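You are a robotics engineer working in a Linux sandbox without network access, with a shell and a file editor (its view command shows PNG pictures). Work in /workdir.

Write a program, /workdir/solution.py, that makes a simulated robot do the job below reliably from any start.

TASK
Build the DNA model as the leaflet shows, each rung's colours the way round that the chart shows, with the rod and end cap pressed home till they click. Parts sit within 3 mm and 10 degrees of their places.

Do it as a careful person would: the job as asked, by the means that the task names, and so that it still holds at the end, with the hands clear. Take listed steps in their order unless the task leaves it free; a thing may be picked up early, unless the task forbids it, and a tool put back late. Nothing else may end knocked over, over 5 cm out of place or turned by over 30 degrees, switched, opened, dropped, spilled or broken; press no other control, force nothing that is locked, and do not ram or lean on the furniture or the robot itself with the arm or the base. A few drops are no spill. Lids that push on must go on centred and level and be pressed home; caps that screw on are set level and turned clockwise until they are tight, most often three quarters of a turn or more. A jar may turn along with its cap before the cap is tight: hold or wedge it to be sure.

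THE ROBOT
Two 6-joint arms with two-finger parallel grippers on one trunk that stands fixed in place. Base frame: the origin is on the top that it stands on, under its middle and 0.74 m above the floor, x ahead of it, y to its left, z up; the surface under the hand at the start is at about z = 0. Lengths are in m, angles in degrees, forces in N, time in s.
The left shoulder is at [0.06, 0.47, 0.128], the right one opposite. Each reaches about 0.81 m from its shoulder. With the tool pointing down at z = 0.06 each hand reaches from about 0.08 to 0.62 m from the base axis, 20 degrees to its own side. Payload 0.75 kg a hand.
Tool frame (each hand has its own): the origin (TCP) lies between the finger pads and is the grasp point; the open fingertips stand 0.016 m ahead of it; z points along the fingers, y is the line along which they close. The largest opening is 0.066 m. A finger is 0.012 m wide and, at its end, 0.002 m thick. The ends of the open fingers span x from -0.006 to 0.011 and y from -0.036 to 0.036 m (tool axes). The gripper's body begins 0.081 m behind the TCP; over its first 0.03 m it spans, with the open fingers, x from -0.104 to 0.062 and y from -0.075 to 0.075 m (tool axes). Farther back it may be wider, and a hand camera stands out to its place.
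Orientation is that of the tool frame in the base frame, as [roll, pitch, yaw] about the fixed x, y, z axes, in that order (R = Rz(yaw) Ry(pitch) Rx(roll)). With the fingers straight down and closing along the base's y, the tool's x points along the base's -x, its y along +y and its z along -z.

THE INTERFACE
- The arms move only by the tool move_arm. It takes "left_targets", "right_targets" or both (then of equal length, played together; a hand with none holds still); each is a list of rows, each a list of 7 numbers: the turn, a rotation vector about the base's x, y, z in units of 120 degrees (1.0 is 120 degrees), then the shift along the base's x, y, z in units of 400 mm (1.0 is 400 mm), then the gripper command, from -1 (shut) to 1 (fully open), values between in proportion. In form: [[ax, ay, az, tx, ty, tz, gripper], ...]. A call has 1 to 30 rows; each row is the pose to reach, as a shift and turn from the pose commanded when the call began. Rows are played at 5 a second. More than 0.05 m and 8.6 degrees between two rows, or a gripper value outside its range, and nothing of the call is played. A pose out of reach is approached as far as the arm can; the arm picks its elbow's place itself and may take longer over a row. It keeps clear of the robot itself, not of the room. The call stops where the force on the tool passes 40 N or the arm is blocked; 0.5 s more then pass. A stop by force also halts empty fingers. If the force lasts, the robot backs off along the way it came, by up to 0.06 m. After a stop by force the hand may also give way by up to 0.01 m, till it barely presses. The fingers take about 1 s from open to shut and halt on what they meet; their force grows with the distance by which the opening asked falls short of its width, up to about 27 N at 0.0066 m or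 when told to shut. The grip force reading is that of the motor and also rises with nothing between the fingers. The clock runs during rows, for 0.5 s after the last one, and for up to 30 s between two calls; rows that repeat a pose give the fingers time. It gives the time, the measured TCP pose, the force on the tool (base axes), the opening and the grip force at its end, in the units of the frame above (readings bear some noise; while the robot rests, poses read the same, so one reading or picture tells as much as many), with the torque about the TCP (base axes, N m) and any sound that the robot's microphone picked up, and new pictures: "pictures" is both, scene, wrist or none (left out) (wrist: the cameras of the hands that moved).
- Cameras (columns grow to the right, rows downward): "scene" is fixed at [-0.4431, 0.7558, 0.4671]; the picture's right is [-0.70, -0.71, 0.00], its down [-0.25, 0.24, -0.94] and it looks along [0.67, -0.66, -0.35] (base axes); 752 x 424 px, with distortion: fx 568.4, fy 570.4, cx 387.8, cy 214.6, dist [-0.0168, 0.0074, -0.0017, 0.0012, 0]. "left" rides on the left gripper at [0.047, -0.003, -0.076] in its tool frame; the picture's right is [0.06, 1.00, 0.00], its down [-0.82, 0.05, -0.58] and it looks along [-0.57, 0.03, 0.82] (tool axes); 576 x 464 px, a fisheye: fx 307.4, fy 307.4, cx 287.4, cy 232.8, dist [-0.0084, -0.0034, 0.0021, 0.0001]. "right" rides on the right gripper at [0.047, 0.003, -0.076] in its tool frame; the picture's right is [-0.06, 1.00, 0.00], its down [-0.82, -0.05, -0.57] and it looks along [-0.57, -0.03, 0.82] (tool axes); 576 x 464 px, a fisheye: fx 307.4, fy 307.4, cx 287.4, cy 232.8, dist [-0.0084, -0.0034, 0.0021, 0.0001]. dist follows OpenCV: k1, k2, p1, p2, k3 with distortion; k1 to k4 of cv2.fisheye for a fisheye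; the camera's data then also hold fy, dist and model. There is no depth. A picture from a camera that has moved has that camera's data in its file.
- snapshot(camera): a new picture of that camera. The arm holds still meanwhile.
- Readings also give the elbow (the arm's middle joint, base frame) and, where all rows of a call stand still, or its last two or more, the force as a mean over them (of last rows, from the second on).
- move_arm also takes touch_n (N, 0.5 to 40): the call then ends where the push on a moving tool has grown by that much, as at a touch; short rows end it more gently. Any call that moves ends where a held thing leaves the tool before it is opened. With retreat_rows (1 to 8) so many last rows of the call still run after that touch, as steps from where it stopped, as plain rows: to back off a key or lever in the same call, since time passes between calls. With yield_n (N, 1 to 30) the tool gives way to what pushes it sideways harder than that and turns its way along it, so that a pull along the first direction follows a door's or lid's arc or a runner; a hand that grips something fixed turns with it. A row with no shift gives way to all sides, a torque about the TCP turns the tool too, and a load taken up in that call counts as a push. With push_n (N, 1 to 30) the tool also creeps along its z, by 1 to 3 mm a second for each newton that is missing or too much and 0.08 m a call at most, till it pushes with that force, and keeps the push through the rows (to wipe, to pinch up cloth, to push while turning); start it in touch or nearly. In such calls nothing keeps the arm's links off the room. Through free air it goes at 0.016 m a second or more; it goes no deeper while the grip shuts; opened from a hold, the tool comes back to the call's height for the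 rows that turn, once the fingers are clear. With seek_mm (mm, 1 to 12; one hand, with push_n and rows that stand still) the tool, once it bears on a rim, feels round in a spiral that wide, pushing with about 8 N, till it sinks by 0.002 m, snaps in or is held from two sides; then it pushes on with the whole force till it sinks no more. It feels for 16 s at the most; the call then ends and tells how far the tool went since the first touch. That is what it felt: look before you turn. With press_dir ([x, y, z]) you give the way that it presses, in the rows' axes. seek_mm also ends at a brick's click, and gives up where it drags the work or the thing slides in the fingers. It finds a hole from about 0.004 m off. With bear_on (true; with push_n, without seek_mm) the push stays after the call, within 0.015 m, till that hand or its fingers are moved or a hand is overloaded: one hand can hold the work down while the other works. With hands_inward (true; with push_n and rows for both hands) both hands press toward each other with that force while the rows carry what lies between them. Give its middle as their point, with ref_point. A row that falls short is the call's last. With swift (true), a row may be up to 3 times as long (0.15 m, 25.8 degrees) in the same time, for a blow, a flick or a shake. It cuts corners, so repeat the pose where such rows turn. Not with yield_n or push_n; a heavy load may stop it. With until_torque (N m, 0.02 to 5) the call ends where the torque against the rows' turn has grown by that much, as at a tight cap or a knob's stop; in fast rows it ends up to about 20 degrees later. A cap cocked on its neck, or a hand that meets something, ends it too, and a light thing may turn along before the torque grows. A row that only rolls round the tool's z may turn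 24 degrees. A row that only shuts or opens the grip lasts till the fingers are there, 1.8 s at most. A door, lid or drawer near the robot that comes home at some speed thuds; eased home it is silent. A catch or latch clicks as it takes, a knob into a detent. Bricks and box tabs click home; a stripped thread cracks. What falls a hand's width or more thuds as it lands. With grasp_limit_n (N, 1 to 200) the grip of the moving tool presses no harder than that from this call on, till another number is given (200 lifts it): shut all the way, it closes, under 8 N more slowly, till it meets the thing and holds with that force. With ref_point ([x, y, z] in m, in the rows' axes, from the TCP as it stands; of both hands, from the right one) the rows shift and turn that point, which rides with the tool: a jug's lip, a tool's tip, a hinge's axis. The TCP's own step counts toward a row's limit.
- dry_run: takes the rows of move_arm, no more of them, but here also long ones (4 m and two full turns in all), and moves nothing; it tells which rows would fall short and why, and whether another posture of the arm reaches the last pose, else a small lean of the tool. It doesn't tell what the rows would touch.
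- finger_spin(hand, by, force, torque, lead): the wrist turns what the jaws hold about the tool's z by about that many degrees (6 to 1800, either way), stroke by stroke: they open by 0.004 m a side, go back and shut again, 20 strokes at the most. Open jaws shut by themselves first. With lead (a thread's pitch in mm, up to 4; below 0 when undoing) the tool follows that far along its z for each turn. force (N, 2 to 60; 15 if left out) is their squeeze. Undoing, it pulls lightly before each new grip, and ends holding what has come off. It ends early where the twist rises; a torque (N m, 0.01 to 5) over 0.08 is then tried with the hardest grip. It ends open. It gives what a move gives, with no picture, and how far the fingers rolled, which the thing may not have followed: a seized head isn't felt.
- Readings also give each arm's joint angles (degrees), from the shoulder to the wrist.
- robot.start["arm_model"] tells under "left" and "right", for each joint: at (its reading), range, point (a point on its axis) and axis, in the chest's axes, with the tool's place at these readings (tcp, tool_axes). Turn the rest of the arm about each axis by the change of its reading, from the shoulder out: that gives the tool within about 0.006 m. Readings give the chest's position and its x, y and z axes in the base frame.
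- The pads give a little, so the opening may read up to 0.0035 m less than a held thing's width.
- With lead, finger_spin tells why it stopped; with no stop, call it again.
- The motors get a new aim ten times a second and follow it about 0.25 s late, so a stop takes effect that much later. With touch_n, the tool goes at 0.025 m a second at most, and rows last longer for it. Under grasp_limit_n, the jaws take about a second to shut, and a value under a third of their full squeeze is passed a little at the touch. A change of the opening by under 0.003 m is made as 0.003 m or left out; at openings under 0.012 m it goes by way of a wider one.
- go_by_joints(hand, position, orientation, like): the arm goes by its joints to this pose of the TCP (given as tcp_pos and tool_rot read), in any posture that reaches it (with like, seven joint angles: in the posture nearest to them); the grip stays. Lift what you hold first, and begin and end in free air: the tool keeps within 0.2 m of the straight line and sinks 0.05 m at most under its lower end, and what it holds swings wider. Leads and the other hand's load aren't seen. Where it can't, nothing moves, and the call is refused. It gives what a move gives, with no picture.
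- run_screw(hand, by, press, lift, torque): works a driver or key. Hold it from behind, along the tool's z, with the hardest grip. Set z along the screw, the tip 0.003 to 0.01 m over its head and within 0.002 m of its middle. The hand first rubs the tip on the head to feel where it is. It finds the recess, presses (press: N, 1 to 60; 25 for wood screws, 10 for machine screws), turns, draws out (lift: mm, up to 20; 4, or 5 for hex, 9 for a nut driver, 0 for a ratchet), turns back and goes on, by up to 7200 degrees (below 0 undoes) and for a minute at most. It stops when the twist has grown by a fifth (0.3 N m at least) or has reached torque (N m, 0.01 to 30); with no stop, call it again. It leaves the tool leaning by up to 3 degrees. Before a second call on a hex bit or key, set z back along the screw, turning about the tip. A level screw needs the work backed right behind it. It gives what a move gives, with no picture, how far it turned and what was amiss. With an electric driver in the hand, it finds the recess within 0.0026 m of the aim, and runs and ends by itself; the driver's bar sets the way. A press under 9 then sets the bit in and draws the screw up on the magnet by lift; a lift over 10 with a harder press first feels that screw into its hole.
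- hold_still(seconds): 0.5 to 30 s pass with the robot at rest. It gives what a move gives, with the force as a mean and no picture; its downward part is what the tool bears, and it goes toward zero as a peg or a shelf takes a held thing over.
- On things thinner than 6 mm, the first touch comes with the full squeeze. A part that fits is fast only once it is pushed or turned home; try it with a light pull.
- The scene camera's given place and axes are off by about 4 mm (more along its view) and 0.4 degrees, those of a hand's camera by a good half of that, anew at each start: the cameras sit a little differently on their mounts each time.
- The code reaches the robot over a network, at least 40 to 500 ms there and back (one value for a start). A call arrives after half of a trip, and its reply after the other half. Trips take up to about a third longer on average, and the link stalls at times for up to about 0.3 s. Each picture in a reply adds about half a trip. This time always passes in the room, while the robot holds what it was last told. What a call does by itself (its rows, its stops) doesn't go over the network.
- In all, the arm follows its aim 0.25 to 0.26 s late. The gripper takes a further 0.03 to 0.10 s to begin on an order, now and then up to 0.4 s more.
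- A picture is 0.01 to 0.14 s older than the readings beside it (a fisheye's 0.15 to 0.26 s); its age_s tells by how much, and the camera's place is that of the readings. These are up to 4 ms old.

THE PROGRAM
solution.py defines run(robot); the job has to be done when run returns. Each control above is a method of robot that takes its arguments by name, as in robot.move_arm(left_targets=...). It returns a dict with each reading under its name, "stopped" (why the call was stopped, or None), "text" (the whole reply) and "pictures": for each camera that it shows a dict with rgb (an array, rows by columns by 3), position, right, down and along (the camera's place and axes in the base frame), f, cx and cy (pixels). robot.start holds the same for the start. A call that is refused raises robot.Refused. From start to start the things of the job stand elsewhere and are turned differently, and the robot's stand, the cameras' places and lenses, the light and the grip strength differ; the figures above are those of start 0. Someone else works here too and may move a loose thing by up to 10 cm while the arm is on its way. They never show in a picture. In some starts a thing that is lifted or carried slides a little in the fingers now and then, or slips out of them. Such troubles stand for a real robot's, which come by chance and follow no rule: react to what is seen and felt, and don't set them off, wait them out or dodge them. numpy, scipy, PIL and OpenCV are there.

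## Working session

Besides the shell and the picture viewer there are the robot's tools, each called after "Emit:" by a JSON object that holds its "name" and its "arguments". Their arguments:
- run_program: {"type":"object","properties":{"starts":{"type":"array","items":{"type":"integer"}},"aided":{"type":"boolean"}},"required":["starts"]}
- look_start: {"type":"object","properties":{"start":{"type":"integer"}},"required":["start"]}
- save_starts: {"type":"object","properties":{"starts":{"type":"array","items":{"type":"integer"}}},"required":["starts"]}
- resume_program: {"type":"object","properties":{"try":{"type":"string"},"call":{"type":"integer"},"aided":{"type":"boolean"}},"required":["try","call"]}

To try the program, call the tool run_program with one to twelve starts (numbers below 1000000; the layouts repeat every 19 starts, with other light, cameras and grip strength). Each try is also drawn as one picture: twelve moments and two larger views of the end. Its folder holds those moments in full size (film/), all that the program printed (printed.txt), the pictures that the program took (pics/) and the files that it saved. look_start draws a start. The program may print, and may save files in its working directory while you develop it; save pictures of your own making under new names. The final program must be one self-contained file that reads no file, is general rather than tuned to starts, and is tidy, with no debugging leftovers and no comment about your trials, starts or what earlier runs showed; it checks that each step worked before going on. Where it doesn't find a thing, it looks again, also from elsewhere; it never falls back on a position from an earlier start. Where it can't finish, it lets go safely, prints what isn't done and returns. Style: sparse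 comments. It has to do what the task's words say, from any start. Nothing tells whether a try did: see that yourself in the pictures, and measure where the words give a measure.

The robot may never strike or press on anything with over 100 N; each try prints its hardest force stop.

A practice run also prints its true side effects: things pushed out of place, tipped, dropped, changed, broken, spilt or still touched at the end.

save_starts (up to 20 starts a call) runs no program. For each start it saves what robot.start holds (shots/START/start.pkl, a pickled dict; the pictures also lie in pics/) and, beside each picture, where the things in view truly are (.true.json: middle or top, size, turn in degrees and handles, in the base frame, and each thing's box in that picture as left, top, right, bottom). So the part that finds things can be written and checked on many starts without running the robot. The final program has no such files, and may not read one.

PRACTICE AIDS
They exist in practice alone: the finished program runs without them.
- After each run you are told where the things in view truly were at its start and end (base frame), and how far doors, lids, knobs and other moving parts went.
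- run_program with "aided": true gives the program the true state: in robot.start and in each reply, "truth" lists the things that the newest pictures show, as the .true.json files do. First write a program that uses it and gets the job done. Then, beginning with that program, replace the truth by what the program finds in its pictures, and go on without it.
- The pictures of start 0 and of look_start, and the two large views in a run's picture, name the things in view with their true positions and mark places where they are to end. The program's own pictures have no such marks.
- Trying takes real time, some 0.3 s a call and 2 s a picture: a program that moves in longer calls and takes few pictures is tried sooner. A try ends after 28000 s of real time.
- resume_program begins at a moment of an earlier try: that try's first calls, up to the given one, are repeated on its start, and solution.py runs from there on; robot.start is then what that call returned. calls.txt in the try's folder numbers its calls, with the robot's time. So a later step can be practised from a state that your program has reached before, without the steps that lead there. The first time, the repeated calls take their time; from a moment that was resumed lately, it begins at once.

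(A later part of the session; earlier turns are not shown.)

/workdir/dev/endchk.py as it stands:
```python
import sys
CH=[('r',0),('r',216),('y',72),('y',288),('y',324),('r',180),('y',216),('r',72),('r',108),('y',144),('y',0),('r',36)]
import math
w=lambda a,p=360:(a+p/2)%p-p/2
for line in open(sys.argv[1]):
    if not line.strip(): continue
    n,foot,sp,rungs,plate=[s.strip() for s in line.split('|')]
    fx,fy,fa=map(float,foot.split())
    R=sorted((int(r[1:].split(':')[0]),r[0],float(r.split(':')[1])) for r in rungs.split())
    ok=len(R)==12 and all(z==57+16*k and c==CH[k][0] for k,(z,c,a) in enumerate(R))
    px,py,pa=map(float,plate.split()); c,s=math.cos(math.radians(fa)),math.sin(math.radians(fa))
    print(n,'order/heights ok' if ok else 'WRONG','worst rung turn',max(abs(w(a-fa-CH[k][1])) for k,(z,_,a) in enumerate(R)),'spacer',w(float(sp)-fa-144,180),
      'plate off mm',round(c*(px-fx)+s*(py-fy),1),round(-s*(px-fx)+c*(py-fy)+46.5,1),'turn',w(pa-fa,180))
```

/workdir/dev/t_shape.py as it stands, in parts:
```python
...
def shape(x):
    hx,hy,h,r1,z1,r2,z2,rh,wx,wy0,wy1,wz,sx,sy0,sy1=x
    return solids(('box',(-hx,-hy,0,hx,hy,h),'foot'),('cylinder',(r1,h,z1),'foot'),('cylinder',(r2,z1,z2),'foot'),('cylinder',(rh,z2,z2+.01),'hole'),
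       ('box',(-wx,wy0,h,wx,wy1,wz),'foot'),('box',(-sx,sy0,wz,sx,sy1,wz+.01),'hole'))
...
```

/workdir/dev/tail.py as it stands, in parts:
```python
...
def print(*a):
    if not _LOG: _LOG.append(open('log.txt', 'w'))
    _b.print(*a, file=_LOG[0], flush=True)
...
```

Emit:
{"name": "run_program", "arguments": {"starts": [331,332,333,334,335,336,337,338,339,340,341,342]}}

```text
start 331: the program ran to its end; ended at 1215 s after 694 calls; force stops 0; side effects: none; picture: runs/068_start331/film.png
truly, at the start (base frame, m): model foot middle [0.333, -0.13, 0.017], turned -92.0 degrees; black spacer middle [0.338, 0.345, 0.01], turned 111.0 degrees; red and green rung middle [0.108, -0.185, 0.012], turned 97.0 degrees; red and green rung middle [0.428, 0.333, 0.012], turned -75.0 degrees; yellow and blue rung middle [0.22, 0.196, 0.012], turned 0.0 degrees; yellow and blue rung middle [0.406, 0.058, 0.012], turned -150.0 degrees; yellow and blue rung middle [0.404, -0.499, 0.012], turned 127.0 degrees; red and green rung middle [0.269, 0.098, 0.012], turned -9.0 degrees; yellow and blue rung middle [0.474, -0.135, 0.012], turned -107.0 degrees; red and green rung middle [0.117, 0.285, 0.012], turned 17.0 degrees; red and green rung middle [0.358, 0.205, 0.012], turned 20.0 degrees; yellow and blue rung middle [0.178, -0.051, 0.012], turned -90.0 degrees; yellow and blue rung middle [0.454, -0.254, 0.012], turned -2.0 degrees; red and green rung middle [0.245, -0.343, 0.012], turned -108.0 degrees; name plate middle [0.389, -0.387, 0.043], turned 1.0 degrees; centre rod middle [0.462, -0.386, 0.13], turned -89.0 degrees
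truly, at the end (base frame, m): model foot middle [0.333, -0.13, 0.017], turned -92.0 degrees; black spacer middle [0.333, -0.13, 0.04], turned 51.0 degrees; red and green rung middle [0.333, -0.13, 0.057], turned -93.0 degrees; red and green rung middle [0.332, -0.13, 0.233], turned -56.0 degrees; yellow and blue rung middle [0.333, -0.13, 0.217], turned -92.0 degrees; yellow and blue rung middle [0.333, -0.13, 0.089], turned -20.0 degrees; yellow and blue rung middle [0.333, -0.13, 0.105], turned -164.0 degrees; red and green rung middle [0.333, -0.13, 0.073], turned 124.0 degrees; yellow and blue rung middle [0.333, -0.13, 0.153], turned 123.0 degrees; red and green rung middle [0.333, -0.13, 0.185], turned 16.0 degrees; red and green rung middle [0.333, -0.13, 0.169], turned -21.0 degrees; yellow and blue rung middle [0.333, -0.13, 0.121], turned -128.0 degrees; yellow and blue rung middle [0.333, -0.13, 0.201], turned 53.0 degrees; red and green rung middle [0.333, -0.13, 0.137], turned 88.0 degrees; name plate middle [0.287, -0.128, 0.028], turned 88.0 degrees; centre rod middle [0.333, -0.13, 0.134], turned -46.0 degrees

start 332: the program ran to its end; ended at 1071 s after 616 calls; force stops 0; side effects: none; picture: runs/068_start332/film.png
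truly, at the start (base frame, m): model foot middle [0.281, -0.059, 0.017], turned -178.0 degrees; black spacer middle [0.13, 0.304, 0.01], turned 64.0 degrees; red and green rung middle [0.313, -0.246, 0.012], turned 0.0 degrees; red and green rung middle [0.349, 0.297, 0.012], turned 72.0 degrees; yellow and blue rung middle [0.195, 0.19, 0.012], turned 6.0 degrees; yellow and blue rung middle [0.426, 0.106, 0.012], turned 20.0 degrees; yellow and blue rung middle [0.452, -0.423, 0.012], turned -13.0 degrees; red and green rung middle [0.198, 0.09, 0.012], turned 17.0 degrees; yellow and blue rung middle [0.447, -0.204, 0.012], turned -180.0 degrees; red and green rung middle [0.32, 0.436, 0.012], turned -148.0 degrees; red and green rung middle [0.393, 0.191, 0.012], turned 0.0 degrees; yellow and blue rung middle [0.274, -0.177, 0.012], turned 177.0 degrees; yellow and blue rung middle [0.446, -0.126, 0.012], turned 7.0 degrees; red and green rung middle [0.169, -0.29, 0.012], turned -22.0 degrees; name plate middle [0.258, -0.413, 0.043], turned 2.0 degrees; centre rod middle [0.331, -0.411, 0.13], turned -88.0 degrees
truly, at the end (base frame, m): model foot middle [0.281, -0.059, 0.017], turned -178.0 degrees; black spacer middle [0.281, -0.059, 0.04], turned 146.0 degrees; red and green rung middle [0.281, -0.059, 0.073], turned 38.0 degrees; red and green rung middle [0.281, -0.059, 0.137], turned 3.0 degrees; yellow and blue rung middle [0.281, -0.059, 0.089], turned -106.0 degrees; yellow and blue rung middle [0.281, -0.059, 0.201], turned -34.0 degrees; yellow and blue rung middle [0.281, -0.059, 0.217], turned -178.0 degrees; red and green rung middle [0.281, -0.059, 0.233], turned -142.0 degrees; yellow and blue rung middle [0.282, -0.059, 0.121], turned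 147.0 degrees; red and green rung middle [0.281, -0.059, 0.185], turned -69.0 degrees; red and green rung middle [0.282, -0.059, 0.169], turned -105.0 degrees; yellow and blue rung middle [0.281, -0.059, 0.105], turned 110.0 degrees; yellow and blue rung middle [0.281, -0.059, 0.153], turned 38.0 degrees; red and green rung middle [0.281, -0.059, 0.057], turned -178.0 degrees; name plate middle [0.28, -0.013, 0.028], turned 2.0 degrees; centre rod middle [0.281, -0.059, 0.134], turned -27.0 degrees

start 333: the program ran to its end; ended at 1105 s after 621 calls; force stops 0; side effects: none; picture: runs/068_start333/film.png
truly, at the start (base frame, m): model foot middle [0.185, -0.089, 0.017], turned -15.0 degrees; black spacer middle [0.256, 0.046, 0.01], turned 90.0 degrees; red and green rung middle [0.214, -0.238, 0.012], turned 163.0 degrees; red and green rung middle [0.399, 0.39, 0.012], turned -63.0 degrees; yellow and blue rung middle [0.14, 0.28, 0.012], turned 176.0 degrees; yellow and blue rung middle [0.391, 0.115, 0.012], turned -168.0 degrees; yellow and blue rung middle [0.432, -0.321, 0.012], turned 0.0 degrees; red and green rung middle [0.136, 0.116, 0.012], turned 0.0 degrees; yellow and blue rung middle [0.39, -0.143, 0.012], turned 3.0 degrees; red and green rung middle [0.37, 0.287, 0.012], turned -2.0 degrees; red and green rung middle [0.344, 0.217, 0.012], turned -3.0 degrees; yellow and blue rung middle [0.357, -0.008, 0.012], turned 110.0 degrees; yellow and blue rung middle [0.351, -0.225, 0.012], turned -2.0 degrees; red and green rung middle [0.283, -0.323, 0.012], turned 6.0 degrees; name plate middle [0.35, -0.414, 0.043], turned -13.0 degrees; centre rod middle [0.421, -0.431, 0.13], turned -103.0 degrees
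truly, at the end (base frame, m): model foot middle [0.185, -0.089, 0.017], turned -15.0 degrees; black spacer middle [0.185, -0.089, 0.04], turned 129.0 degrees; red and green rung middle [0.185, -0.089, 0.057], turned -16.0 degrees; red and green rung middle [0.185, -0.09, 0.185], turned 93.0 degrees; yellow and blue rung middle [0.185, -0.089, 0.105], turned -88.0 degrees; yellow and blue rung middle [0.185, -0.089, 0.201], turned 128.0 degrees; yellow and blue rung middle [0.185, -0.09, 0.217], turned -16.0 degrees; red and green rung middle [0.185, -0.089, 0.073], turned -160.0 degrees; yellow and blue rung middle [0.185, -0.089, 0.153], turned -159.0 degrees; red and green rung middle [0.185, -0.09, 0.233], turned 21.0 degrees; red and green rung middle [0.185, -0.09, 0.169], turned 57.0 degrees; yellow and blue rung middle [0.185, -0.089, 0.121], turned -51.0 degrees; yellow and blue rung middle [0.185, -0.089, 0.089], turned 57.0 degrees; red and green rung middle [0.185, -0.089, 0.137], turned 165.0 degrees; name plate middle [0.173, -0.134, 0.028], turned -16.0 degrees; end cap middle [0.185, -0.089, 0.254], turned 103.0 degrees

start 334: the program ran to its end; ended at 1476 s after 724 calls; force stops 0; side effects: none; picture: runs/068_start334/film.png
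truly, at the start (base frame, m): model foot middle [0.44, -0.051, 0.017], turned -84.0 degrees; black spacer middle [0.255, 0.352, 0.01], turned -116.0 degrees; red and green rung middle [0.244, -0.268, 0.012], turned -163.0 degrees; red and green rung middle [0.143, 0.295, 0.012], turned 118.0 degrees; yellow and blue rung middle [0.222, -0.04, 0.012], turned 27.0 degrees; yellow and blue rung middle [0.448, 0.11, 0.012], turned -8.0 degrees; yellow and blue rung middle [0.431, -0.32, 0.012], turned 4.0 degrees; red and green rung middle [0.227, 0.086, 0.012], turned -105.0 degrees; yellow and blue rung middle [0.416, -0.182, 0.012], turned 179.0 degrees; red and green rung middle [0.434, 0.432, 0.012], turned -65.0 degrees; red and green rung middle [0.302, 0.237, 0.012], turned -22.0 degrees; yellow and blue rung middle [0.278, -0.174, 0.012], turned 13.0 degrees; yellow and blue rung middle [0.429, -0.247, 0.012], turned -1.0 degrees; red and green rung middle [0.274, -0.422, 0.012], turned -77.0 degrees; name plate middle [0.386, -0.43, 0.043], turned 15.0 degrees; centre rod middle [0.456, -0.411, 0.13], turned -75.0 degrees
truly, at the end (base frame, m): model foot middle [0.44, -0.051, 0.017], turned -84.0 degrees; black spacer middle [0.441, -0.051, 0.04], turned -119.0 degrees; red and green rung middle [0.441, -0.051, 0.185], turned 24.0 degrees; red and green rung middle [0.44, -0.051, 0.169], turned -13.0 degrees; yellow and blue rung middle [0.44, -0.051, 0.089], turned -12.0 degrees; yellow and blue rung middle [0.44, -0.051, 0.121], turned -119.0 degrees; yellow and blue rung middle [0.441, -0.051, 0.217], turned -84.0 degrees; red and green rung middle [0.44, -0.051, 0.057], turned -83.0 degrees; yellow and blue rung middle [0.441, -0.051, 0.105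], turned -155.0 degrees; red and green rung middle [0.44, -0.051, 0.233], turned -49.0 degrees; red and green rung middle [0.44, -0.051, 0.073], turned 132.0 degrees; yellow and blue rung middle [0.441, -0.051, 0.153], turned 132.0 degrees; yellow and blue rung middle [0.44, -0.051, 0.201], turned 60.0 degrees; red and green rung middle [0.441, -0.051, 0.137], turned 97.0 degrees; name plate middle [0.395, -0.055, 0.028], turned 96.0 degrees; end cap middle [0.44, -0.051, 0.254], turned 25.0 degrees

start 335: the program ran to its end; ended at 1013 s after 586 calls; force stops 0; side effects: none; picture: runs/068_start335/film.png
truly, at the start (base frame, m): model foot middle [0.228, -0.04, 0.017], turned 0.0 degrees; black spacer middle [0.248, 0.165, 0.01], turned -174.0 degrees; red and green rung middle [0.252, -0.252, 0.012], turned 176.0 degrees; red and green rung middle [0.468, 0.357, 0.012], turned -125.0 degrees; yellow and blue rung middle [0.158, 0.109, 0.012], turned 75.0 degrees; yellow and blue rung middle [0.318, 0.087, 0.012], turned -164.0 degrees; yellow and blue rung middle [0.387, -0.085, 0.012], turned -170.0 degrees; red and green rung middle [0.222, 0.366, 0.012], turned -161.0 degrees; yellow and blue rung middle [0.358, -0.168, 0.012], turned 169.0 degrees; red and green rung middle [0.229, 0.273, 0.012], turned 4.0 degrees; red and green rung middle [0.443, 0.225, 0.012], turned 9.0 degrees; yellow and blue rung middle [0.203, -0.156, 0.012], turned -3.0 degrees; yellow and blue rung middle [0.436, -0.306, 0.012], turned -38.0 degrees; red and green rung middle [0.126, -0.301, 0.012], turned -124.0 degrees; name plate middle [0.405, -0.419, 0.043], turned 1.0 degrees; centre rod middle [0.478, -0.418, 0.13], turned -89.0 degrees
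truly, at the end (base frame, m): model foot middle [0.228, -0.04, 0.017], turned 0.0 degrees; black spacer middle [0.228, -0.04, 0.04], turned 144.0 degrees; red and green rung middle [0.228, -0.04, 0.057], turned 0.0 degrees; red and green rung middle [0.228, -0.04, 0.137], turned -180.0 degrees; yellow and blue rung middle [0.228, -0.04, 0.089], turned 73.0 degrees; yellow and blue rung middle [0.228, -0.04, 0.105], turned -71.0 degrees; yellow and blue rung middle [0.228, -0.04, 0.217], turned 1.0 degrees; red and green rung middle [0.228, -0.04, 0.233], turned 36.0 degrees; yellow and blue rung middle [0.228, -0.04, 0.153], turned -143.0 degrees; red and green rung middle [0.228, -0.04, 0.073], turned -144.0 degrees; red and green rung middle [0.228, -0.04, 0.185], turned 108.0 degrees; yellow and blue rung middle [0.228, -0.04, 0.121], turned -35.0 degrees; yellow and blue rung middle [0.228, -0.04, 0.201], turned 144.0 degrees; red and green rung middle [0.228, -0.04, 0.169], turned 73.0 degrees; name plate middle [0.229, -0.085, 0.028], turned 0.0 degrees; end cap middle [0.228, -0.04, 0.254], turned 36.0 degrees

start 336: the program ran to its end; ended at 982 s after 536 calls; force stops 0; side effects: none; picture: runs/068_start336/film.png
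truly, at the start (base frame, m): model foot middle [0.248, -0.016, 0.017], turned 107.0 degrees; black spacer middle [0.311, 0.298, 0.01], turned 0.0 degrees; red and green rung middle [0.278, -0.243, 0.012], turned -179.0 degrees; red and green rung middle [0.403, 0.318, 0.012], turned 158.0 degrees; yellow and blue rung middle [0.172, 0.217, 0.012], turned -14.0 degrees; yellow and blue rung middle [0.445, -0.041, 0.012], turned 9.0 degrees; yellow and blue rung middle [0.437, -0.317, 0.012], turned 1.0 degrees; red and green rung middle [0.351, 0.155, 0.012], turned 106.0 degrees; yellow and blue rung middle [0.432, -0.139, 0.012], turned -176.0 degrees; red and green rung middle [0.197, 0.351, 0.012], turned -72.0 degrees; red and green rung middle [0.459, 0.122, 0.012], turned -126.0 degrees; yellow and blue rung middle [0.258, -0.161, 0.012], turned 159.0 degrees; yellow and blue rung middle [0.42, -0.234, 0.012], turned 22.0 degrees; red and green rung middle [0.199, -0.389, 0.012], turned 93.0 degrees; name plate middle [0.397, -0.406, 0.043], turned -4.0 degrees; centre rod middle [0.47, -0.411, 0.13], turned -94.0 degrees
truly, at the end (base frame, m): model foot middle [0.249, -0.016, 0.017], turned 107.0 degrees; black spacer middle [0.249, -0.016, 0.04], turned -109.0 degrees; red and green rung middle [0.248, -0.016, 0.073], turned -37.0 degrees; red and green rung middle [0.249, -0.016, 0.233], turned 144.0 degrees; yellow and blue rung middle [0.249, -0.016, 0.105], turned 35.0 degrees; yellow and blue rung middle [0.248, -0.016, 0.201], turned -107.0 degrees; yellow and blue rung middle [0.249, -0.016, 0.217], turned 109.0 degrees; red and green rung middle [0.248, -0.016, 0.057], turned 107.0 degrees; yellow and blue rung middle [0.249, -0.016,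 0.153], turned -37.0 degrees; red and green rung middle [0.249, -0.016, 0.169], turned 179.0 degrees; red and green rung middle [0.249, -0.016, 0.137], turned -73.0 degrees; yellow and blue rung middle [0.248, -0.016, 0.089], turned 180.0 degrees; yellow and blue rung middle [0.249, -0.016, 0.121], turned 71.0 degrees; red and green rung middle [0.248, -0.016, 0.185], turned -143.0 degrees; name plate middle [0.291, -0.003, 0.028], turned 107.0 degrees; end cap middle [0.249, -0.016, 0.254], turned 15.0 degrees

start 337: the program ran to its end; ended at 957 s after 599 calls; force stops 0; side effects: none; picture: runs/068_start337/film.png
truly, at the start (base frame, m): model foot middle [0.234, 0.02, 0.017], turned -90.0 degrees; black spacer middle [0.259, 0.504, 0.01], turned -61.0 degrees; red and green rung middle [0.244, -0.258, 0.012], turned 106.0 degrees; red and green rung middle [0.374, 0.315, 0.012], turned 1.0 degrees; yellow and blue rung middle [0.142, 0.249, 0.012], turned -23.0 degrees; yellow and blue rung middle [0.366, 0.168, 0.012], turned -174.0 degrees; yellow and blue rung middle [0.363, -0.295, 0.012], turned 1.0 degrees; red and green rung middle [0.199, 0.154, 0.012], turned -171.0 degrees; yellow and blue rung middle [0.366, -0.069, 0.012], turned -65.0 degrees; red and green rung middle [0.224, 0.374, 0.012], turned 85.0 degrees; red and green rung middle [0.3, 0.244, 0.012], turned 6.0 degrees; yellow and blue rung middle [0.199, -0.119, 0.012], turned -22.0 degrees; yellow and blue rung middle [0.382, -0.193, 0.012], turned -19.0 degrees; red and green rung middle [0.098, -0.307, 0.012], turned -70.0 degrees; name plate middle [0.304, -0.395, 0.043], turned 1.0 degrees; centre rod middle [0.377, -0.393, 0.13], turned -89.0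 degrees
truly, at the end (base frame, m): model foot middle [0.234, 0.02, 0.017], turned -90.0 degrees; black spacer middle [0.234, 0.02, 0.04], turned -126.0 degrees; red and green rung middle [0.234, 0.02, 0.233], turned -54.0 degrees; red and green rung middle [0.234, 0.02, 0.185], turned 18.0 degrees; yellow and blue rung middle [0.234, 0.02, 0.121], turned -127.0 degrees; yellow and blue rung middle [0.234, 0.02, 0.105], turned -162.0 degrees; yellow and blue rung middle [0.234, 0.02, 0.201], turned 54.0 degrees; red and green rung middle [0.234, 0.02, 0.057], turned -90.0 degrees; yellow and blue rung middle [0.234, 0.02, 0.217], turned -90.0 degrees; red and green rung middle [0.234, 0.02, 0.169], turned -18.0 degrees; red and green rung middle [0.234, 0.02, 0.137], turned 90.0 degrees; yellow and blue rung middle [0.234, 0.02, 0.089], turned -18.0 degrees; yellow and blue rung middle [0.234, 0.02, 0.153], turned 126.0 degrees; red and green rung middle [0.234, 0.02, 0.073], turned 126.0 degrees; name plate middle [0.187, 0.02, 0.028], turned -90.0 degrees; end cap middle [0.234, 0.02, 0.254], turned 178.0 degrees

start 338: the program ran to its end; ended at 934 s after 543 calls; force stops 0; side effects: none; picture: runs/068_start338/film.png
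truly, at the start (base frame, m): model foot middle [0.173, 0.015, 0.017], turned -111.0 degrees; black spacer middle [0.131, 0.354, 0.01], turned 152.0 degrees; red and green rung middle [0.04, -0.18, 0.012], turned 160.0 degrees; red and green rung middle [0.426, 0.403, 0.012], turned -74.0 degrees; yellow and blue rung middle [0.347, 0.019, 0.012], turned -162.0 degrees; yellow and blue rung middle [0.274, 0.198, 0.012], turned -67.0 degrees; yellow and blue rung middle [0.399, -0.293, 0.012], turned -7.0 degrees; red and green rung middle [0.394, 0.265, 0.012], turned 157.0 degrees; yellow and blue rung middle [0.382, -0.107, 0.012], turned 17.0 degrees; red and green rung middle [0.04, 0.234, 0.012], turned -142.0 degrees; red and green rung middle [0.251, 0.495, 0.012], turned 1.0 degrees; yellow and blue rung middle [0.242, -0.161, 0.012], turned -162.0 degrees; yellow and blue rung middle [0.392, -0.215, 0.012], turned -2.0 degrees; red and green rung middle [0.175, -0.344, 0.012], turned -92.0 degrees; name plate middle [0.322, -0.385, 0.043], turned -7.0 degrees; centre rod middle [0.394, -0.394, 0.13], turned -97.0 degrees
truly, at the end (base frame, m): model foot middle [0.173, 0.015, 0.017], turned -111.0 degrees; black spacer middle [0.173, 0.015, 0.04], turned -147.0 degrees; red and green rung middle [0.173, 0.015, 0.073], turned 105.0 degrees; red and green rung middle [0.173, 0.015, 0.057], turned -111.0 degrees; yellow and blue rung middle [0.173, 0.014, 0.105], turned 177.0 degrees; yellow and blue rung middle [0.173, 0.014, 0.121], turned -147.0 degrees; yellow and blue rung middle [0.173, 0.014, 0.201], turned 33.0 degrees; red and green rung middle [0.173, 0.014, 0.185], turned -3.0 degrees; yellow and blue rung middle [0.173, 0.014, 0.217],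 turned -110.0 degrees; red and green rung middle [0.173, 0.014, 0.169], turned -39.0 degrees; red and green rung middle [0.173, 0.015, 0.137], turned 69.0 degrees; yellow and blue rung middle [0.172, 0.014, 0.089], turned -39.0 degrees; yellow and blue rung middle [0.173, 0.014, 0.153], turned 105.0 degrees; red and green rung middle [0.173, 0.014, 0.233], turned -73.0 degrees; name plate middle [0.131, 0.031, 0.028], turned -111.0 degrees; end cap middle [0.173, 0.015, 0.254], turned -10.0 degrees

start 339: the program ran to its end; ended at 973 s after 546 calls; force stops 0; side effects: none; picture: runs/068_start339/film.png
truly, at the start (base frame, m): model foot middle [0.195, 0.036, 0.017], turned -88.0 degrees; black spacer middle [0.167, 0.207, 0.01], turned -168.0 degrees; red and green rung middle [0.256, -0.496, 0.012], turned 149.0 degrees; red and green rung middle [0.398, 0.356, 0.012], turned 29.0 degrees; yellow and blue rung middle [0.265, 0.494, 0.012], turned -180.0 degrees; yellow and blue rung middle [0.374, 0.154, 0.012], turned 152.0 degrees; yellow and blue rung middle [0.392, -0.253, 0.012], turned 25.0 degrees; red and green rung middle [0.045, 0.262, 0.012], turned 0.0 degrees; yellow and blue rung middle [0.41, 0.016, 0.012], turned -73.0 degrees; red and green rung middle [0.407, 0.461, 0.012], turned -20.0 degrees; red and green rung middle [0.404, 0.248, 0.012], turned 0.0 degrees; yellow and blue rung middle [0.221, -0.114, 0.012], turned -158.0 degrees; yellow and blue rung middle [0.359, -0.121, 0.012], turned -46.0 degrees; red and green rung middle [0.245, -0.258, 0.012], turned -145.0 degrees; name plate middle [0.301, -0.358, 0.043], turned 0.0 degrees; centre rod middle [0.374, -0.358, 0.13], turned -90.0 degrees
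truly, at the end (base frame, m): model foot middle [0.195, 0.036, 0.017], turned -88.0 degrees; black spacer middle [0.195, 0.036, 0.04], turned 56.0 degrees; red and green rung middle [0.195, 0.036, 0.233], turned -51.0 degrees; red and green rung middle [0.195, 0.036, 0.169], turned -15.0 degrees; yellow and blue rung middle [0.195, 0.036, 0.089], turned -15.0 degrees; yellow and blue rung middle [0.194, 0.036, 0.121], turned -123.0 degrees; yellow and blue rung middle [0.194, 0.036, 0.201], turned 56.0 degrees; red and green rung middle [0.194, 0.035, 0.057], turned -88.0 degrees; yellow and blue rung middle [0.195, 0.036, 0.153], turned 128.0 degrees; red and green rung middle [0.195, 0.036, 0.185], turned 21.0 degrees; red and green rung middle [0.195, 0.036, 0.137], turned 93.0 degrees; yellow and blue rung middle [0.195, 0.035, 0.105], turned -159.0 degrees; yellow and blue rung middle [0.195, 0.036, 0.217], turned -88.0 degrees; red and green rung middle [0.195, 0.035, 0.073], turned 128.0 degrees; name plate middle [0.149, 0.033, 0.028], turned -87.0 degrees; end cap middle [0.195, 0.036, 0.254], turned -5.0 degrees

start 340: the program ran to its end; ended at 889 s after 544 calls; force stops 0; side effects: none; picture: runs/068_start340/film.png
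truly, at the start (base frame, m): model foot middle [0.192, -0.039, 0.017], turned 72.0 degrees; black spacer middle [0.242, 0.221, 0.01], turned -119.0 degrees; red and green rung middle [0.278, -0.244, 0.012], turned 167.0 degrees; red and green rung middle [0.419, 0.299, 0.012], turned 67.0 degrees; yellow and blue rung middle [0.325, -0.017, 0.012], turned -85.0 degrees; yellow and blue rung middle [0.37, 0.433, 0.012], turned 147.0 degrees; yellow and blue rung middle [0.426, -0.376, 0.012], turned -5.0 degrees; red and green rung middle [0.294, 0.109, 0.012], turned 172.0 degrees; yellow and blue rung middle [0.421, -0.139, 0.012], turned -180.0 degrees; red and green rung middle [0.153, 0.127, 0.012], turned 144.0 degrees; red and green rung middle [0.438, 0.17, 0.012], turned 24.0 degrees; yellow and blue rung middle [0.441, -0.026, 0.012], turned -112.0 degrees; yellow and blue rung middle [0.428, -0.28, 0.012], turned -2.0 degrees; red and green rung middle [0.287, -0.357, 0.012], turned -26.0 degrees; name plate middle [0.258, -0.467, 0.043], turned 5.0 degrees; centre rod middle [0.33, -0.461, 0.13], turned -85.0 degrees
truly, at the end (base frame, m): model foot middle [0.192, -0.039, 0.017], turned 72.0 degrees; red and green rung middle [0.192, -0.039, 0.185], turned 180.0 degrees; red and green rung middle [0.192, -0.039, 0.057], turned 72.0 degrees; yellow and blue rung middle [0.192, -0.039, 0.105], turned 0.0 degrees; yellow and blue rung middle [0.192, -0.039, 0.121], turned 36.0 degrees; yellow and blue rung middle [0.192, -0.039, 0.089], turned 144.0 degrees; red and green rung middle [0.192, -0.039, 0.137], turned -108.0 degrees; yellow and blue rung middle [0.193, -0.039, 0.153], turned -72.0 degrees; red and green rung middle [0.192, -0.039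, 0.169], turned 144.0 degrees; red and green rung middle [0.192, -0.039, 0.233], turned 107.0 degrees; yellow and blue rung middle [0.192, -0.039, 0.201], turned -144.0 degrees; yellow and blue rung middle [0.192, -0.039, 0.217], turned 72.0 degrees; red and green rung middle [0.192, -0.039, 0.073], turned -72.0 degrees; name plate middle [0.236, -0.052, 0.028], turned 73.0 degrees; end cap middle [0.192, -0.039, 0.254], turned 33.0 degrees; parts block middle [0.286, -0.464, 0.017], turned -85.0 degrees

start 341: the program ran to its end; ended at 982 s after 512 calls; force stops 0; side effects: none; picture: runs/068_start341/film.png
truly, at the start (base frame, m): model foot middle [0.256, -0.023, 0.017], turned 107.0 degrees; black spacer middle [0.367, 0.467, 0.01], turned -45.0 degrees; red and green rung middle [0.27, -0.254, 0.012], turned -172.0 degrees; red and green rung middle [0.145, 0.168, 0.012], turned 173.0 degrees; yellow and blue rung middle [0.292, 0.202, 0.012], turned -25.0 degrees; yellow and blue rung middle [0.377, 0.365, 0.012], turned 175.0 degrees; yellow and blue rung middle [0.427, -0.306, 0.012], turned -127.0 degrees; red and green rung middle [0.279, 0.115, 0.012], turned 3.0 degrees; yellow and blue rung middle [0.42, -0.193, 0.012], turned 177.0 degrees; red and green rung middle [0.202, 0.4, 0.012], turned -145.0 degrees; red and green rung middle [0.421, 0.15, 0.012], turned 112.0 degrees; yellow and blue rung middle [0.278, -0.154, 0.012], turned 179.0 degrees; yellow and blue rung middle [0.42, -0.114, 0.012], turned -166.0 degrees; red and green rung middle [0.282, -0.35, 0.012], turned 8.0 degrees; name plate middle [0.265, -0.451, 0.043], turned -25.0 degrees; centre rod middle [0.331, -0.482, 0.13], turned -115.0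 degrees
truly, at the end (base frame, m): model foot middle [0.256, -0.024, 0.017], turned 107.0 degrees; black spacer middle [0.257, -0.024, 0.04], turned -109.0 degrees; red and green rung middle [0.256, -0.024, 0.169], turned 179.0 degrees; red and green rung middle [0.256, -0.023, 0.137], turned -73.0 degrees; yellow and blue rung middle [0.256, -0.023, 0.105], turned 35.0 degrees; yellow and blue rung middle [0.256, -0.023, 0.121], turned 72.0 degrees; yellow and blue rung middle [0.256, -0.023, 0.201], turned -109.0 degrees; red and green rung middle [0.257, -0.024, 0.073], turned -37.0 degrees; yellow and blue rung middle [0.257, -0.023, 0.153], turned -37.0 degrees; red and green rung middle [0.256, -0.023, 0.185], turned -145.0 degrees; red and green rung middle [0.256, -0.024, 0.057], turned 107.0 degrees; yellow and blue rung middle [0.256, -0.024, 0.089], turned 179.0 degrees; yellow and blue rung middle [0.256, -0.023, 0.217], turned 107.0 degrees; red and green rung middle [0.257, -0.023, 0.233], turned 143.0 degrees; name plate middle [0.301, -0.011, 0.028], turned -73.0 degrees; centre rod middle [0.256, -0.024, 0.134], turned -26.0 degrees

start 342: the program ran to its end; ended at 1030 s after 622 calls; force stops 0; side effects: none; picture: runs/068_start342/film.png
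truly, at the start (base frame, m): model foot middle [0.131, -0.013, 0.017], turned 101.0 degrees; black spacer middle [0.362, 0.131, 0.01], turned -149.0 degrees; red and green rung middle [0.141, -0.232, 0.012], turned -167.0 degrees; red and green rung middle [0.349, 0.361, 0.012], turned -85.0 degrees; yellow and blue rung middle [0.152, 0.183, 0.012], turned 5.0 degrees; yellow and blue rung middle [0.317, 0.044, 0.012], turned -9.0 degrees; yellow and blue rung middle [0.341, -0.511, 0.012], turned -34.0 degrees; red and green rung middle [0.179, 0.115, 0.012], turned 3.0 degrees; yellow and blue rung middle [0.303, -0.081, 0.012], turned -58.0 degrees; red and green rung middle [0.202, 0.267, 0.012], turned -1.0 degrees; red and green rung middle [0.324, 0.19, 0.012], turned 0.0 degrees; yellow and blue rung middle [0.116, -0.151, 0.012], turned -2.0 degrees; yellow and blue rung middle [0.314, -0.206, 0.012], turned 166.0 degrees; red and green rung middle [0.029, -0.345, 0.012], turned 2.0 degrees; name plate middle [0.238, -0.363, 0.043], turned -13.0 degrees; centre rod middle [0.311, -0.371, 0.13], turned -104.0 degrees
truly, at the end (base frame, m): model foot middle [0.131, -0.013, 0.017], turned 101.0 degrees; black spacer middle [0.131, -0.013, 0.04], turned -115.0 degrees; red and green rung middle [0.131, -0.013, 0.073], turned -43.0 degrees; red and green rung middle [0.131, -0.013, 0.185], turned -151.0 degrees; yellow and blue rung middle [0.131, -0.013, 0.105], turned 29.0 degrees; yellow and blue rung middle [0.131, -0.013, 0.217], turned 101.0 degrees; yellow and blue rung middle [0.131, -0.013, 0.153], turned -43.0 degrees; red and green rung middle [0.131, -0.013, 0.057], turned 101.0 degrees; yellow and blue rung middle [0.131, -0.013, 0.121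], turned 65.0 degrees; red and green rung middle [0.131, -0.013, 0.169], turned 173.0 degrees; red and green rung middle [0.131, -0.013, 0.137], turned -79.0 degrees; yellow and blue rung middle [0.131, -0.013, 0.089], turned 173.0 degrees; yellow and blue rung middle [0.131, -0.013, 0.201], turned -115.0 degrees; red and green rung middle [0.131, -0.013, 0.233], turned 137.0 degrees; name plate middle [0.177, -0.004, 0.028], turned -79.0 degrees; end cap middle [0.131, -0.013, 0.254], turned 178.0 degrees
```

```bash
cd /workdir; cat > dev/e068.txt <<'EOF'
331|333 -130 -92|51|r57:-93 r233:-56 y217:-92 y89:-20 y105:-164 r73:124 y153:123 r185:16 r169:-21 y121:-128 y201:53 r137:88|287 -128 88
332|281 -59 -178|146|r73:38 r137:3 y89:-106 y201:-34 y217:-178 r233:-142 y121:147 r185:-69 r169:-105 y105:110 y153:38 r57:-178|280 -13 2
333|185 -89 -15|129|r57:-16 r185:93 y105:-88 y201:128 y217:-16 r73:-160 y153:-159 r233:21 r169:57 y121:-51 y89:57 r137:165|173 -134 -16
334|440 -51 -84|-119|r185:24 r169:-13 y89:-12 y121:-119 y217:-84 r57:-83 y105:-155 r233:-49 r73:132 y153:132 y201:60 r137:97|395 -55 96
335|228 -40 0|144|r57:0 r137:-180 y89:73 y105:-71 y217:1 r233:36 y153:-143 r73:-144 r185:108 y121:-35 y201:144 r169:73|229 -85 0
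336|249 -16 107|-109|r73:-37 r233:144 y105:35 y201:-107 y217:109 r57:107 y153:-37 r169:179 r137:-73 y89:180 y121:71 r185:-143|291 -3 107
337|234 20 -90|-126|r233:-54 r185:18 y121:-127 y105:-162 y201:54 r57:-90 y217:-90 r169:-18 r137:90 y89:-18 y153:126 r73:126|187 20 -90
338|173 15 -111|-147|r73:105 r57:-111 y105:177 y121:-147 y201:33 r185:-3 y217:-110 r169:-39 r137:69 y89:-39 y153:105 r233:-73|131 31 -111
339|195 36 -88|56|r233:-51 r169:-15 y89:-15 y121:-123 y201:56 r57:-88 y153:128 r185:21 r137:93 y105:-159 y217:-88 r73:128|149 33 -87
340|192 -39 72|nan|r185:180 r57:72 y105:0 y121:36 y89:144 r137:-108 y153:-72 r169:144 r233:107 y201:-144 y217:72 r73:-72|236 -52 73
341|256 -24 107|-109|r169:179 r137:-73 y105:35 y121:72 y201:-109 r73:-37 y153:-37 r185:-145 r57:107 y89:179 y217:107 r233:143|301 -11 -73
342|131 -13 101|-115|r73:-43 r185:-151 y105:29 y217:101 y153:-43 r57:101 y121:65 r169:173 r137:-79 y89:173 y201:-115 r233:137|177 -4 -79
EOF
python3 dev/endchk.py dev/e068.txt; for d in runs/068_start*; do echo $d printed=$(wc -c < $d/printed.txt) recoveries=$(grep -c hold_still $d/calls.txt) $(grep -B1 hold_still $d/calls.txt | grep -v hold_still | tr '\n' ' '); done
python3 - <<'EOF'
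import cv2,glob,numpy as np
ims=[]
for d in sorted(glob.glob('/workdir/runs/06[78]_start*')):
    f=sorted(glob.glob(d+'/film/11_*.png'))[0]; im=cv2.imread(f); h,w=im.shape[:2]
    c=im[int(.2*h):int(.85*h),int(.42*w):int(.8*w)]; c=cv2.resize(c,(250,240),interpolation=cv2.INTER_AREA)
    cv2.putText(c,d[-3:],(4,18),0,.6,(0,255,255),2); ims.append(c)
cv2.imwrite('/workdir/dev/ends_068.png',np.vstack([np.hstack(ims[i:i+6]) for i in range(0,24,6)])); print(h,w)
EOF
```

```text
331 order/heights ok worst rung turn 1.0 spacer -1.0 plate off mm -0.4 0.5 turn 0.0
332 order/heights ok worst rung turn 1.0 spacer 0.0 plate off mm -0.6 0.5 turn 0.0
333 order/heights ok worst rung turn 1.0 spacer 0.0 plate off mm 0.1 -0.1 turn -1.0
334 order/heights ok worst rung turn 1.0 spacer 1.0 plate off mm -0.7 1.3 turn 0.0
335 order/heights ok worst rung turn 1.0 spacer 0.0 plate off mm 1.0 1.5 turn 0.0
336 order/heights ok worst rung turn 2.0 spacer 0.0 plate off mm 0.2 2.5 turn 0.0
337 order/heights ok worst rung turn 1.0 spacer 0.0 plate off mm -0.0 -0.5 turn 0.0
338 order/heights ok worst rung turn 2.0 spacer 0.0 plate off mm 0.1 1.6 turn 0.0
339 order/heights ok worst rung turn 1.0 spacer 0.0 plate off mm 1.4 0.4 turn 1.0
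340 order/heights ok worst rung turn 1.0 spacer nan plate off mm 1.2 0.6 turn 1.0
341 order/heights ok worst rung turn 1.0 spacer 0.0 plate off mm -0.7 -0.3 turn 0.0
342 order/heights ok worst rung turn 0.0 spacer 0.0 plate off mm 0.1 -0.4 turn 0.0
runs/068_start331 printed=0 recoveries=0
runs/068_start332 printed=0 recoveries=0
runs/068_start333 printed=0 recoveries=0
runs/068_start334 printed=0 recoveries=0
runs/068_start335 printed=0 recoveries=0
runs/068_start336 printed=0 recoveries=0
runs/068_start337 printed=0 recoveries=1 140 232.6 s snapshot
runs/068_start338 printed=0 recoveries=0
runs/068_start339 printed=0 recoveries=0
runs/068_start340 printed=0 recoveries=0
runs/068_start341 printed=0 recoveries=0
runs/068_start342 printed=0 recoveries=1 298 499.4 s snapshot
400 640
```

View /workdir/dev/ends_068.png

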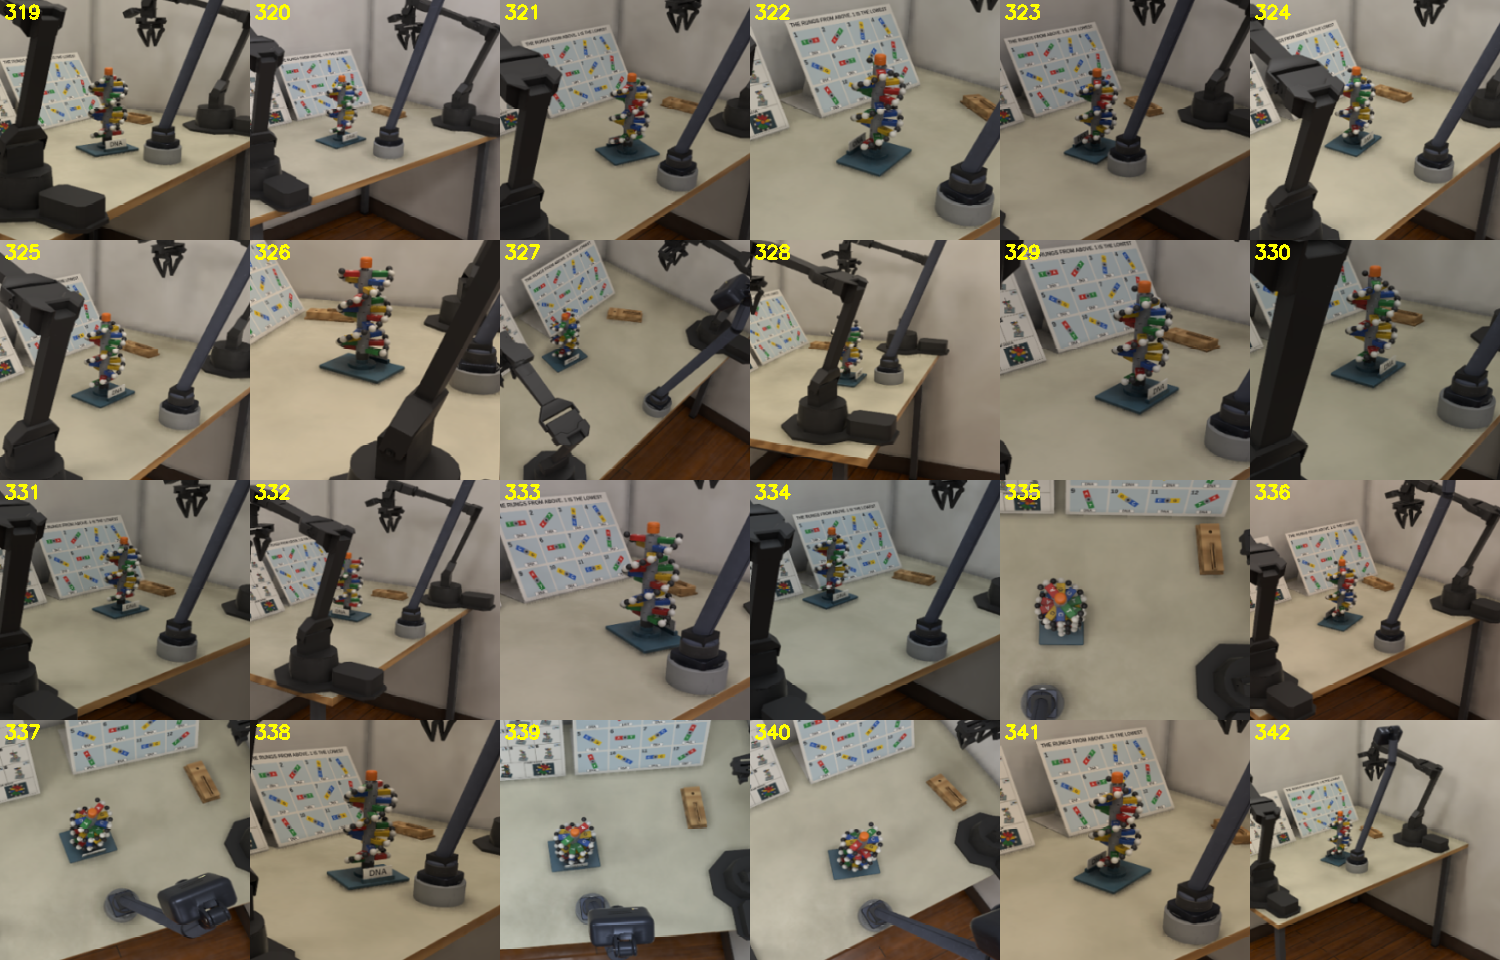

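```bash
cd /workdir; python3 - <<'EOF'
import cv2,glob,numpy as np,os
rows=[]
for d,n in (('067_start324',322),('067_start325',114),('067_start325',149),('068_start337',141),('068_start342',299)):
    L=[l.split() for l in open('runs/%s/calls.txt'%d) if l[0].isdigit()]
    snaps=[int(l[0]) for l in L if l[-1]=='snapshot']
    pics=[p for p in sorted(glob.glob('runs/%s/pics/*.png'%d)) if not os.path.basename(p).startswith('000')]
    print(d,len(snaps),len(pics),[(l[0],l[1],l[-1][:4]) for l in L if n-10<=int(l[0])<=n])
    k=max(i for i,s in enumerate(snaps) if s<n)
    row=[]
    for i in (k-2,k-1,k,k+1,k+2):
        im=cv2.resize(cv2.imread(pics[i]),(320,258),interpolation=cv2.INTER_AREA)
        cv2.putText(im,'%s c%d %s'%(d[-3:],snaps[i],pics[i].split('_')[-1][0]),(4,18),0,.6,(0,255,255) if i<=k else (0,255,0),2); row.append(im)
    rows.append(np.hstack(row))
cv2.imwrite('dev/recov_068.png',np.vstack(rows))
EOF
```

```text
067_start324 120 120 [('312', '515.3', 'move'), ('313', '520.1', 'move'), ('314', '521.8', 'move'), ('315', '521.9', 'snap'), ('316', '523.6', 'move'), ('317', '524.8', 'move'), ('318', '525.8', 'move'), ('319', '526.8', 'move'), ('320', '528.4', 'move'), ('321', '530.1', 'move'), ('322', '531.7', 'hold')]
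067_start325 102 102 [('104', '183.4', 'move'), ('105', '185.2', 'move'), ('106', '185.4', 'snap'), ('107', '188.2', 'move'), ('108', '194.9', 'move'), ('109', '195.9', 'move'), ('110', '198.5', 'move'), ('111', '198.6', 'snap'), ('112', '200.9', 'move'), ('113', '201.0', 'snap'), ('114', '202.8', 'hold')]
067_start325 102 102 [('139', '238.6', 'move'), ('140', '238.8', 'snap'), ('141', '242.4', 'move'), ('142', '242.6', 'snap'), ('143', '248.6', 'move'), ('144', '248.8', 'snap'), ('145', '252.6', 'move'), ('146', '252.8', 'snap'), ('147', '258.5', 'move'), ('148', '258.6', 'snap'), ('149', '260.7', 'hold')]
068_start337 97 97 [('131', '216.1', 'move'), ('132', '217.8', 'move'), ('133', '217.9', 'snap'), ('134', '219.5', 'move'), ('135', '226.1', 'move'), ('136', '227.1', 'move'), ('137', '229.6', 'move'), ('138', '229.6', 'snap'), ('139', '232.6', 'move'), ('140', '232.6', 'snap'), ('141', '234.3', 'hold')]
068_start342 95 95 [('289', '483.2', 'move'), ('290', '484.3', 'move'), ('291', '485.3', 'move'), ('292', '486.3', 'move'), ('293', '487.3', 'move'), ('294', '489.1', 'move'), ('295', '490.9', 'move'), ('296', '495.0', 'move'), ('297', '499.4', 'move'), ('298', '499.4', 'snap'), ('299', '501.1', 'hold')]
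```

View /workdir/dev/recov_068.png

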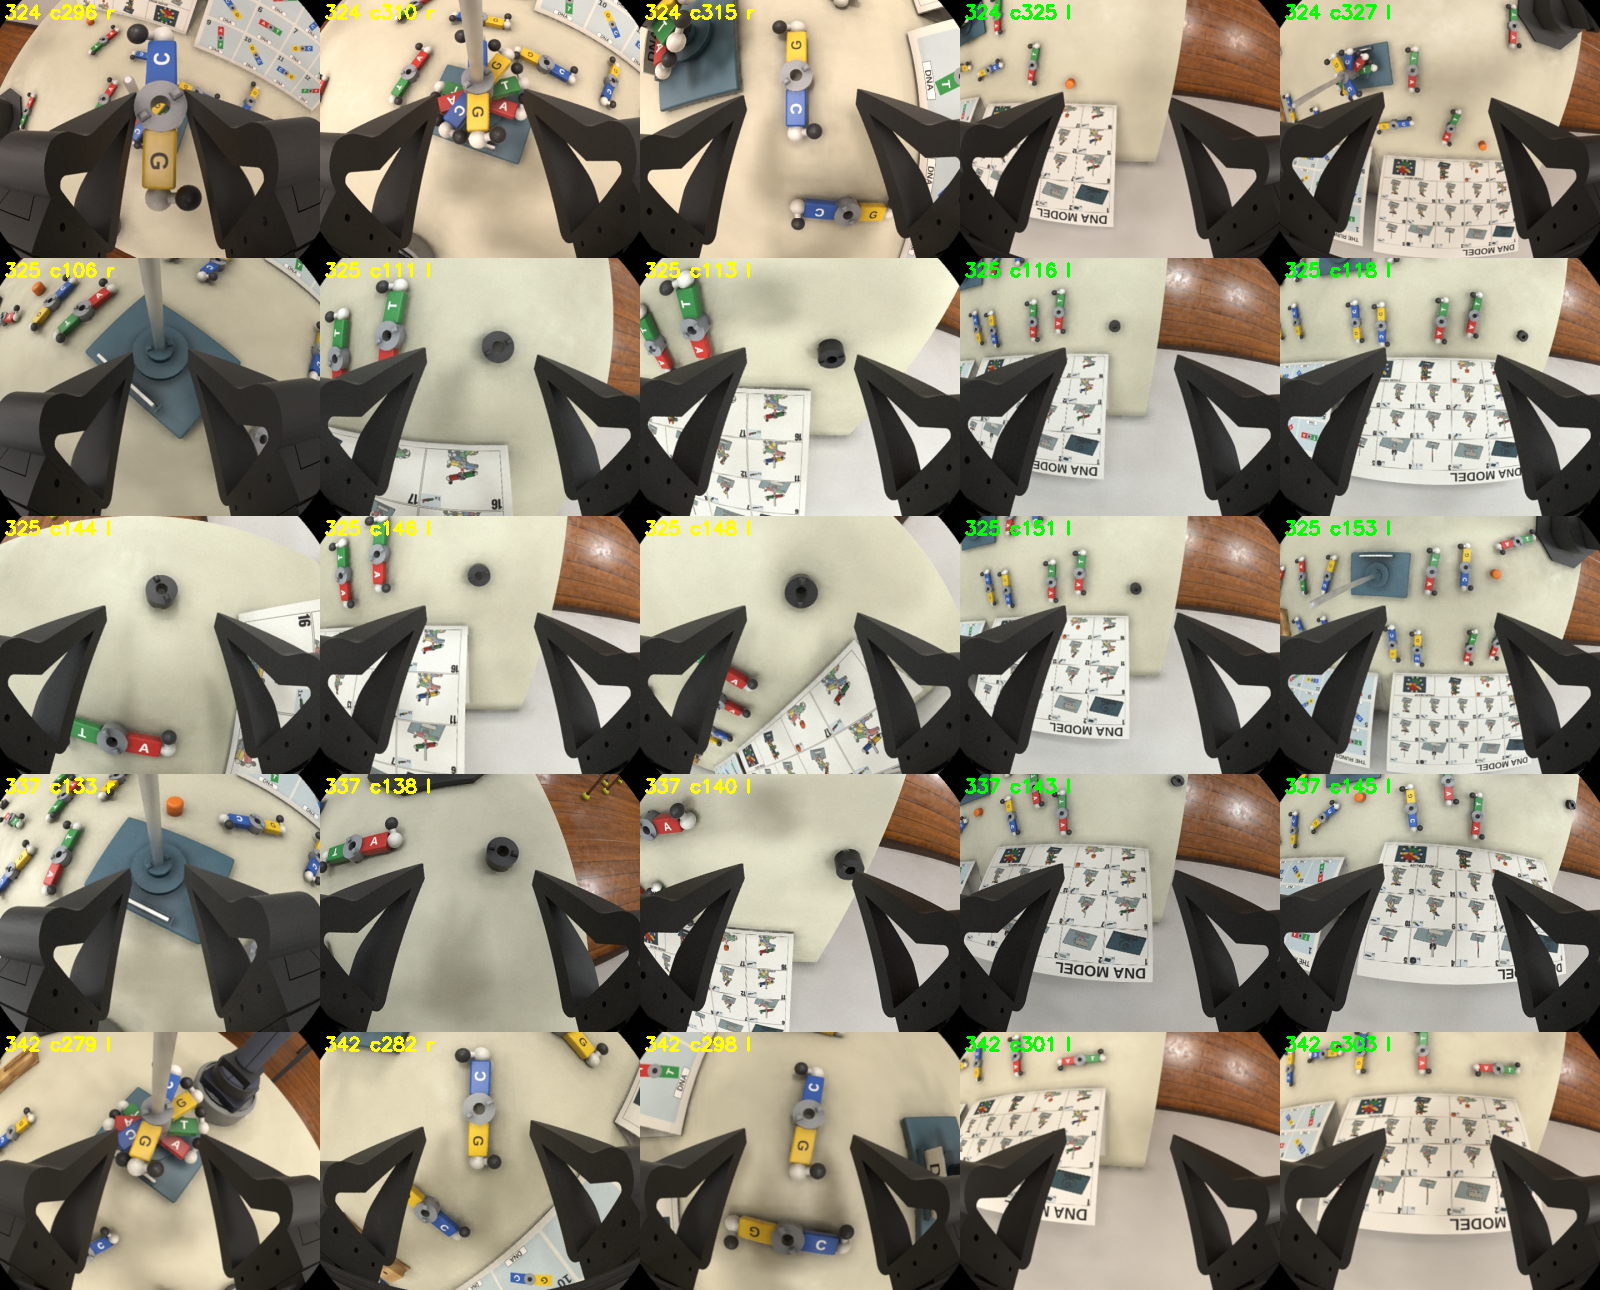

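```bash
cd /workdir; python3 - <<'EOF'
import cv2,glob,numpy as np,os
d='067_start324'
L=[l.split() for l in open('runs/%s/calls.txt'%d) if l[0].isdigit()]
snaps=[int(l[0]) for l in L if l[-1]=='snapshot']
pics=[p for p in sorted(glob.glob('runs/%s/pics/*.png'%d)) if not os.path.basename(p).startswith('000')]
sel=[i for i,s in enumerate(snaps) if 315<=s<=400 and 'right' in pics[i]][:15]
ims=[]
for i in sel:
    im=cv2.resize(cv2.imread(pics[i]),(320,258),interpolation=cv2.INTER_AREA)
    cv2.putText(im,'c%d'%snaps[i],(4,18),0,.6,(0,0,255),2); ims.append(im)
ims+=[ims[0]*0]*(15-len(ims))
cv2.imwrite('dev/recov_324.png',np.vstack([np.hstack(ims[i:i+5]) for i in (0,5,10)]))
EOF
cmp solution.py bak/final_067.py && cmp solution.py runs/068_start342/solution.py && echo same
```

```text
same
```

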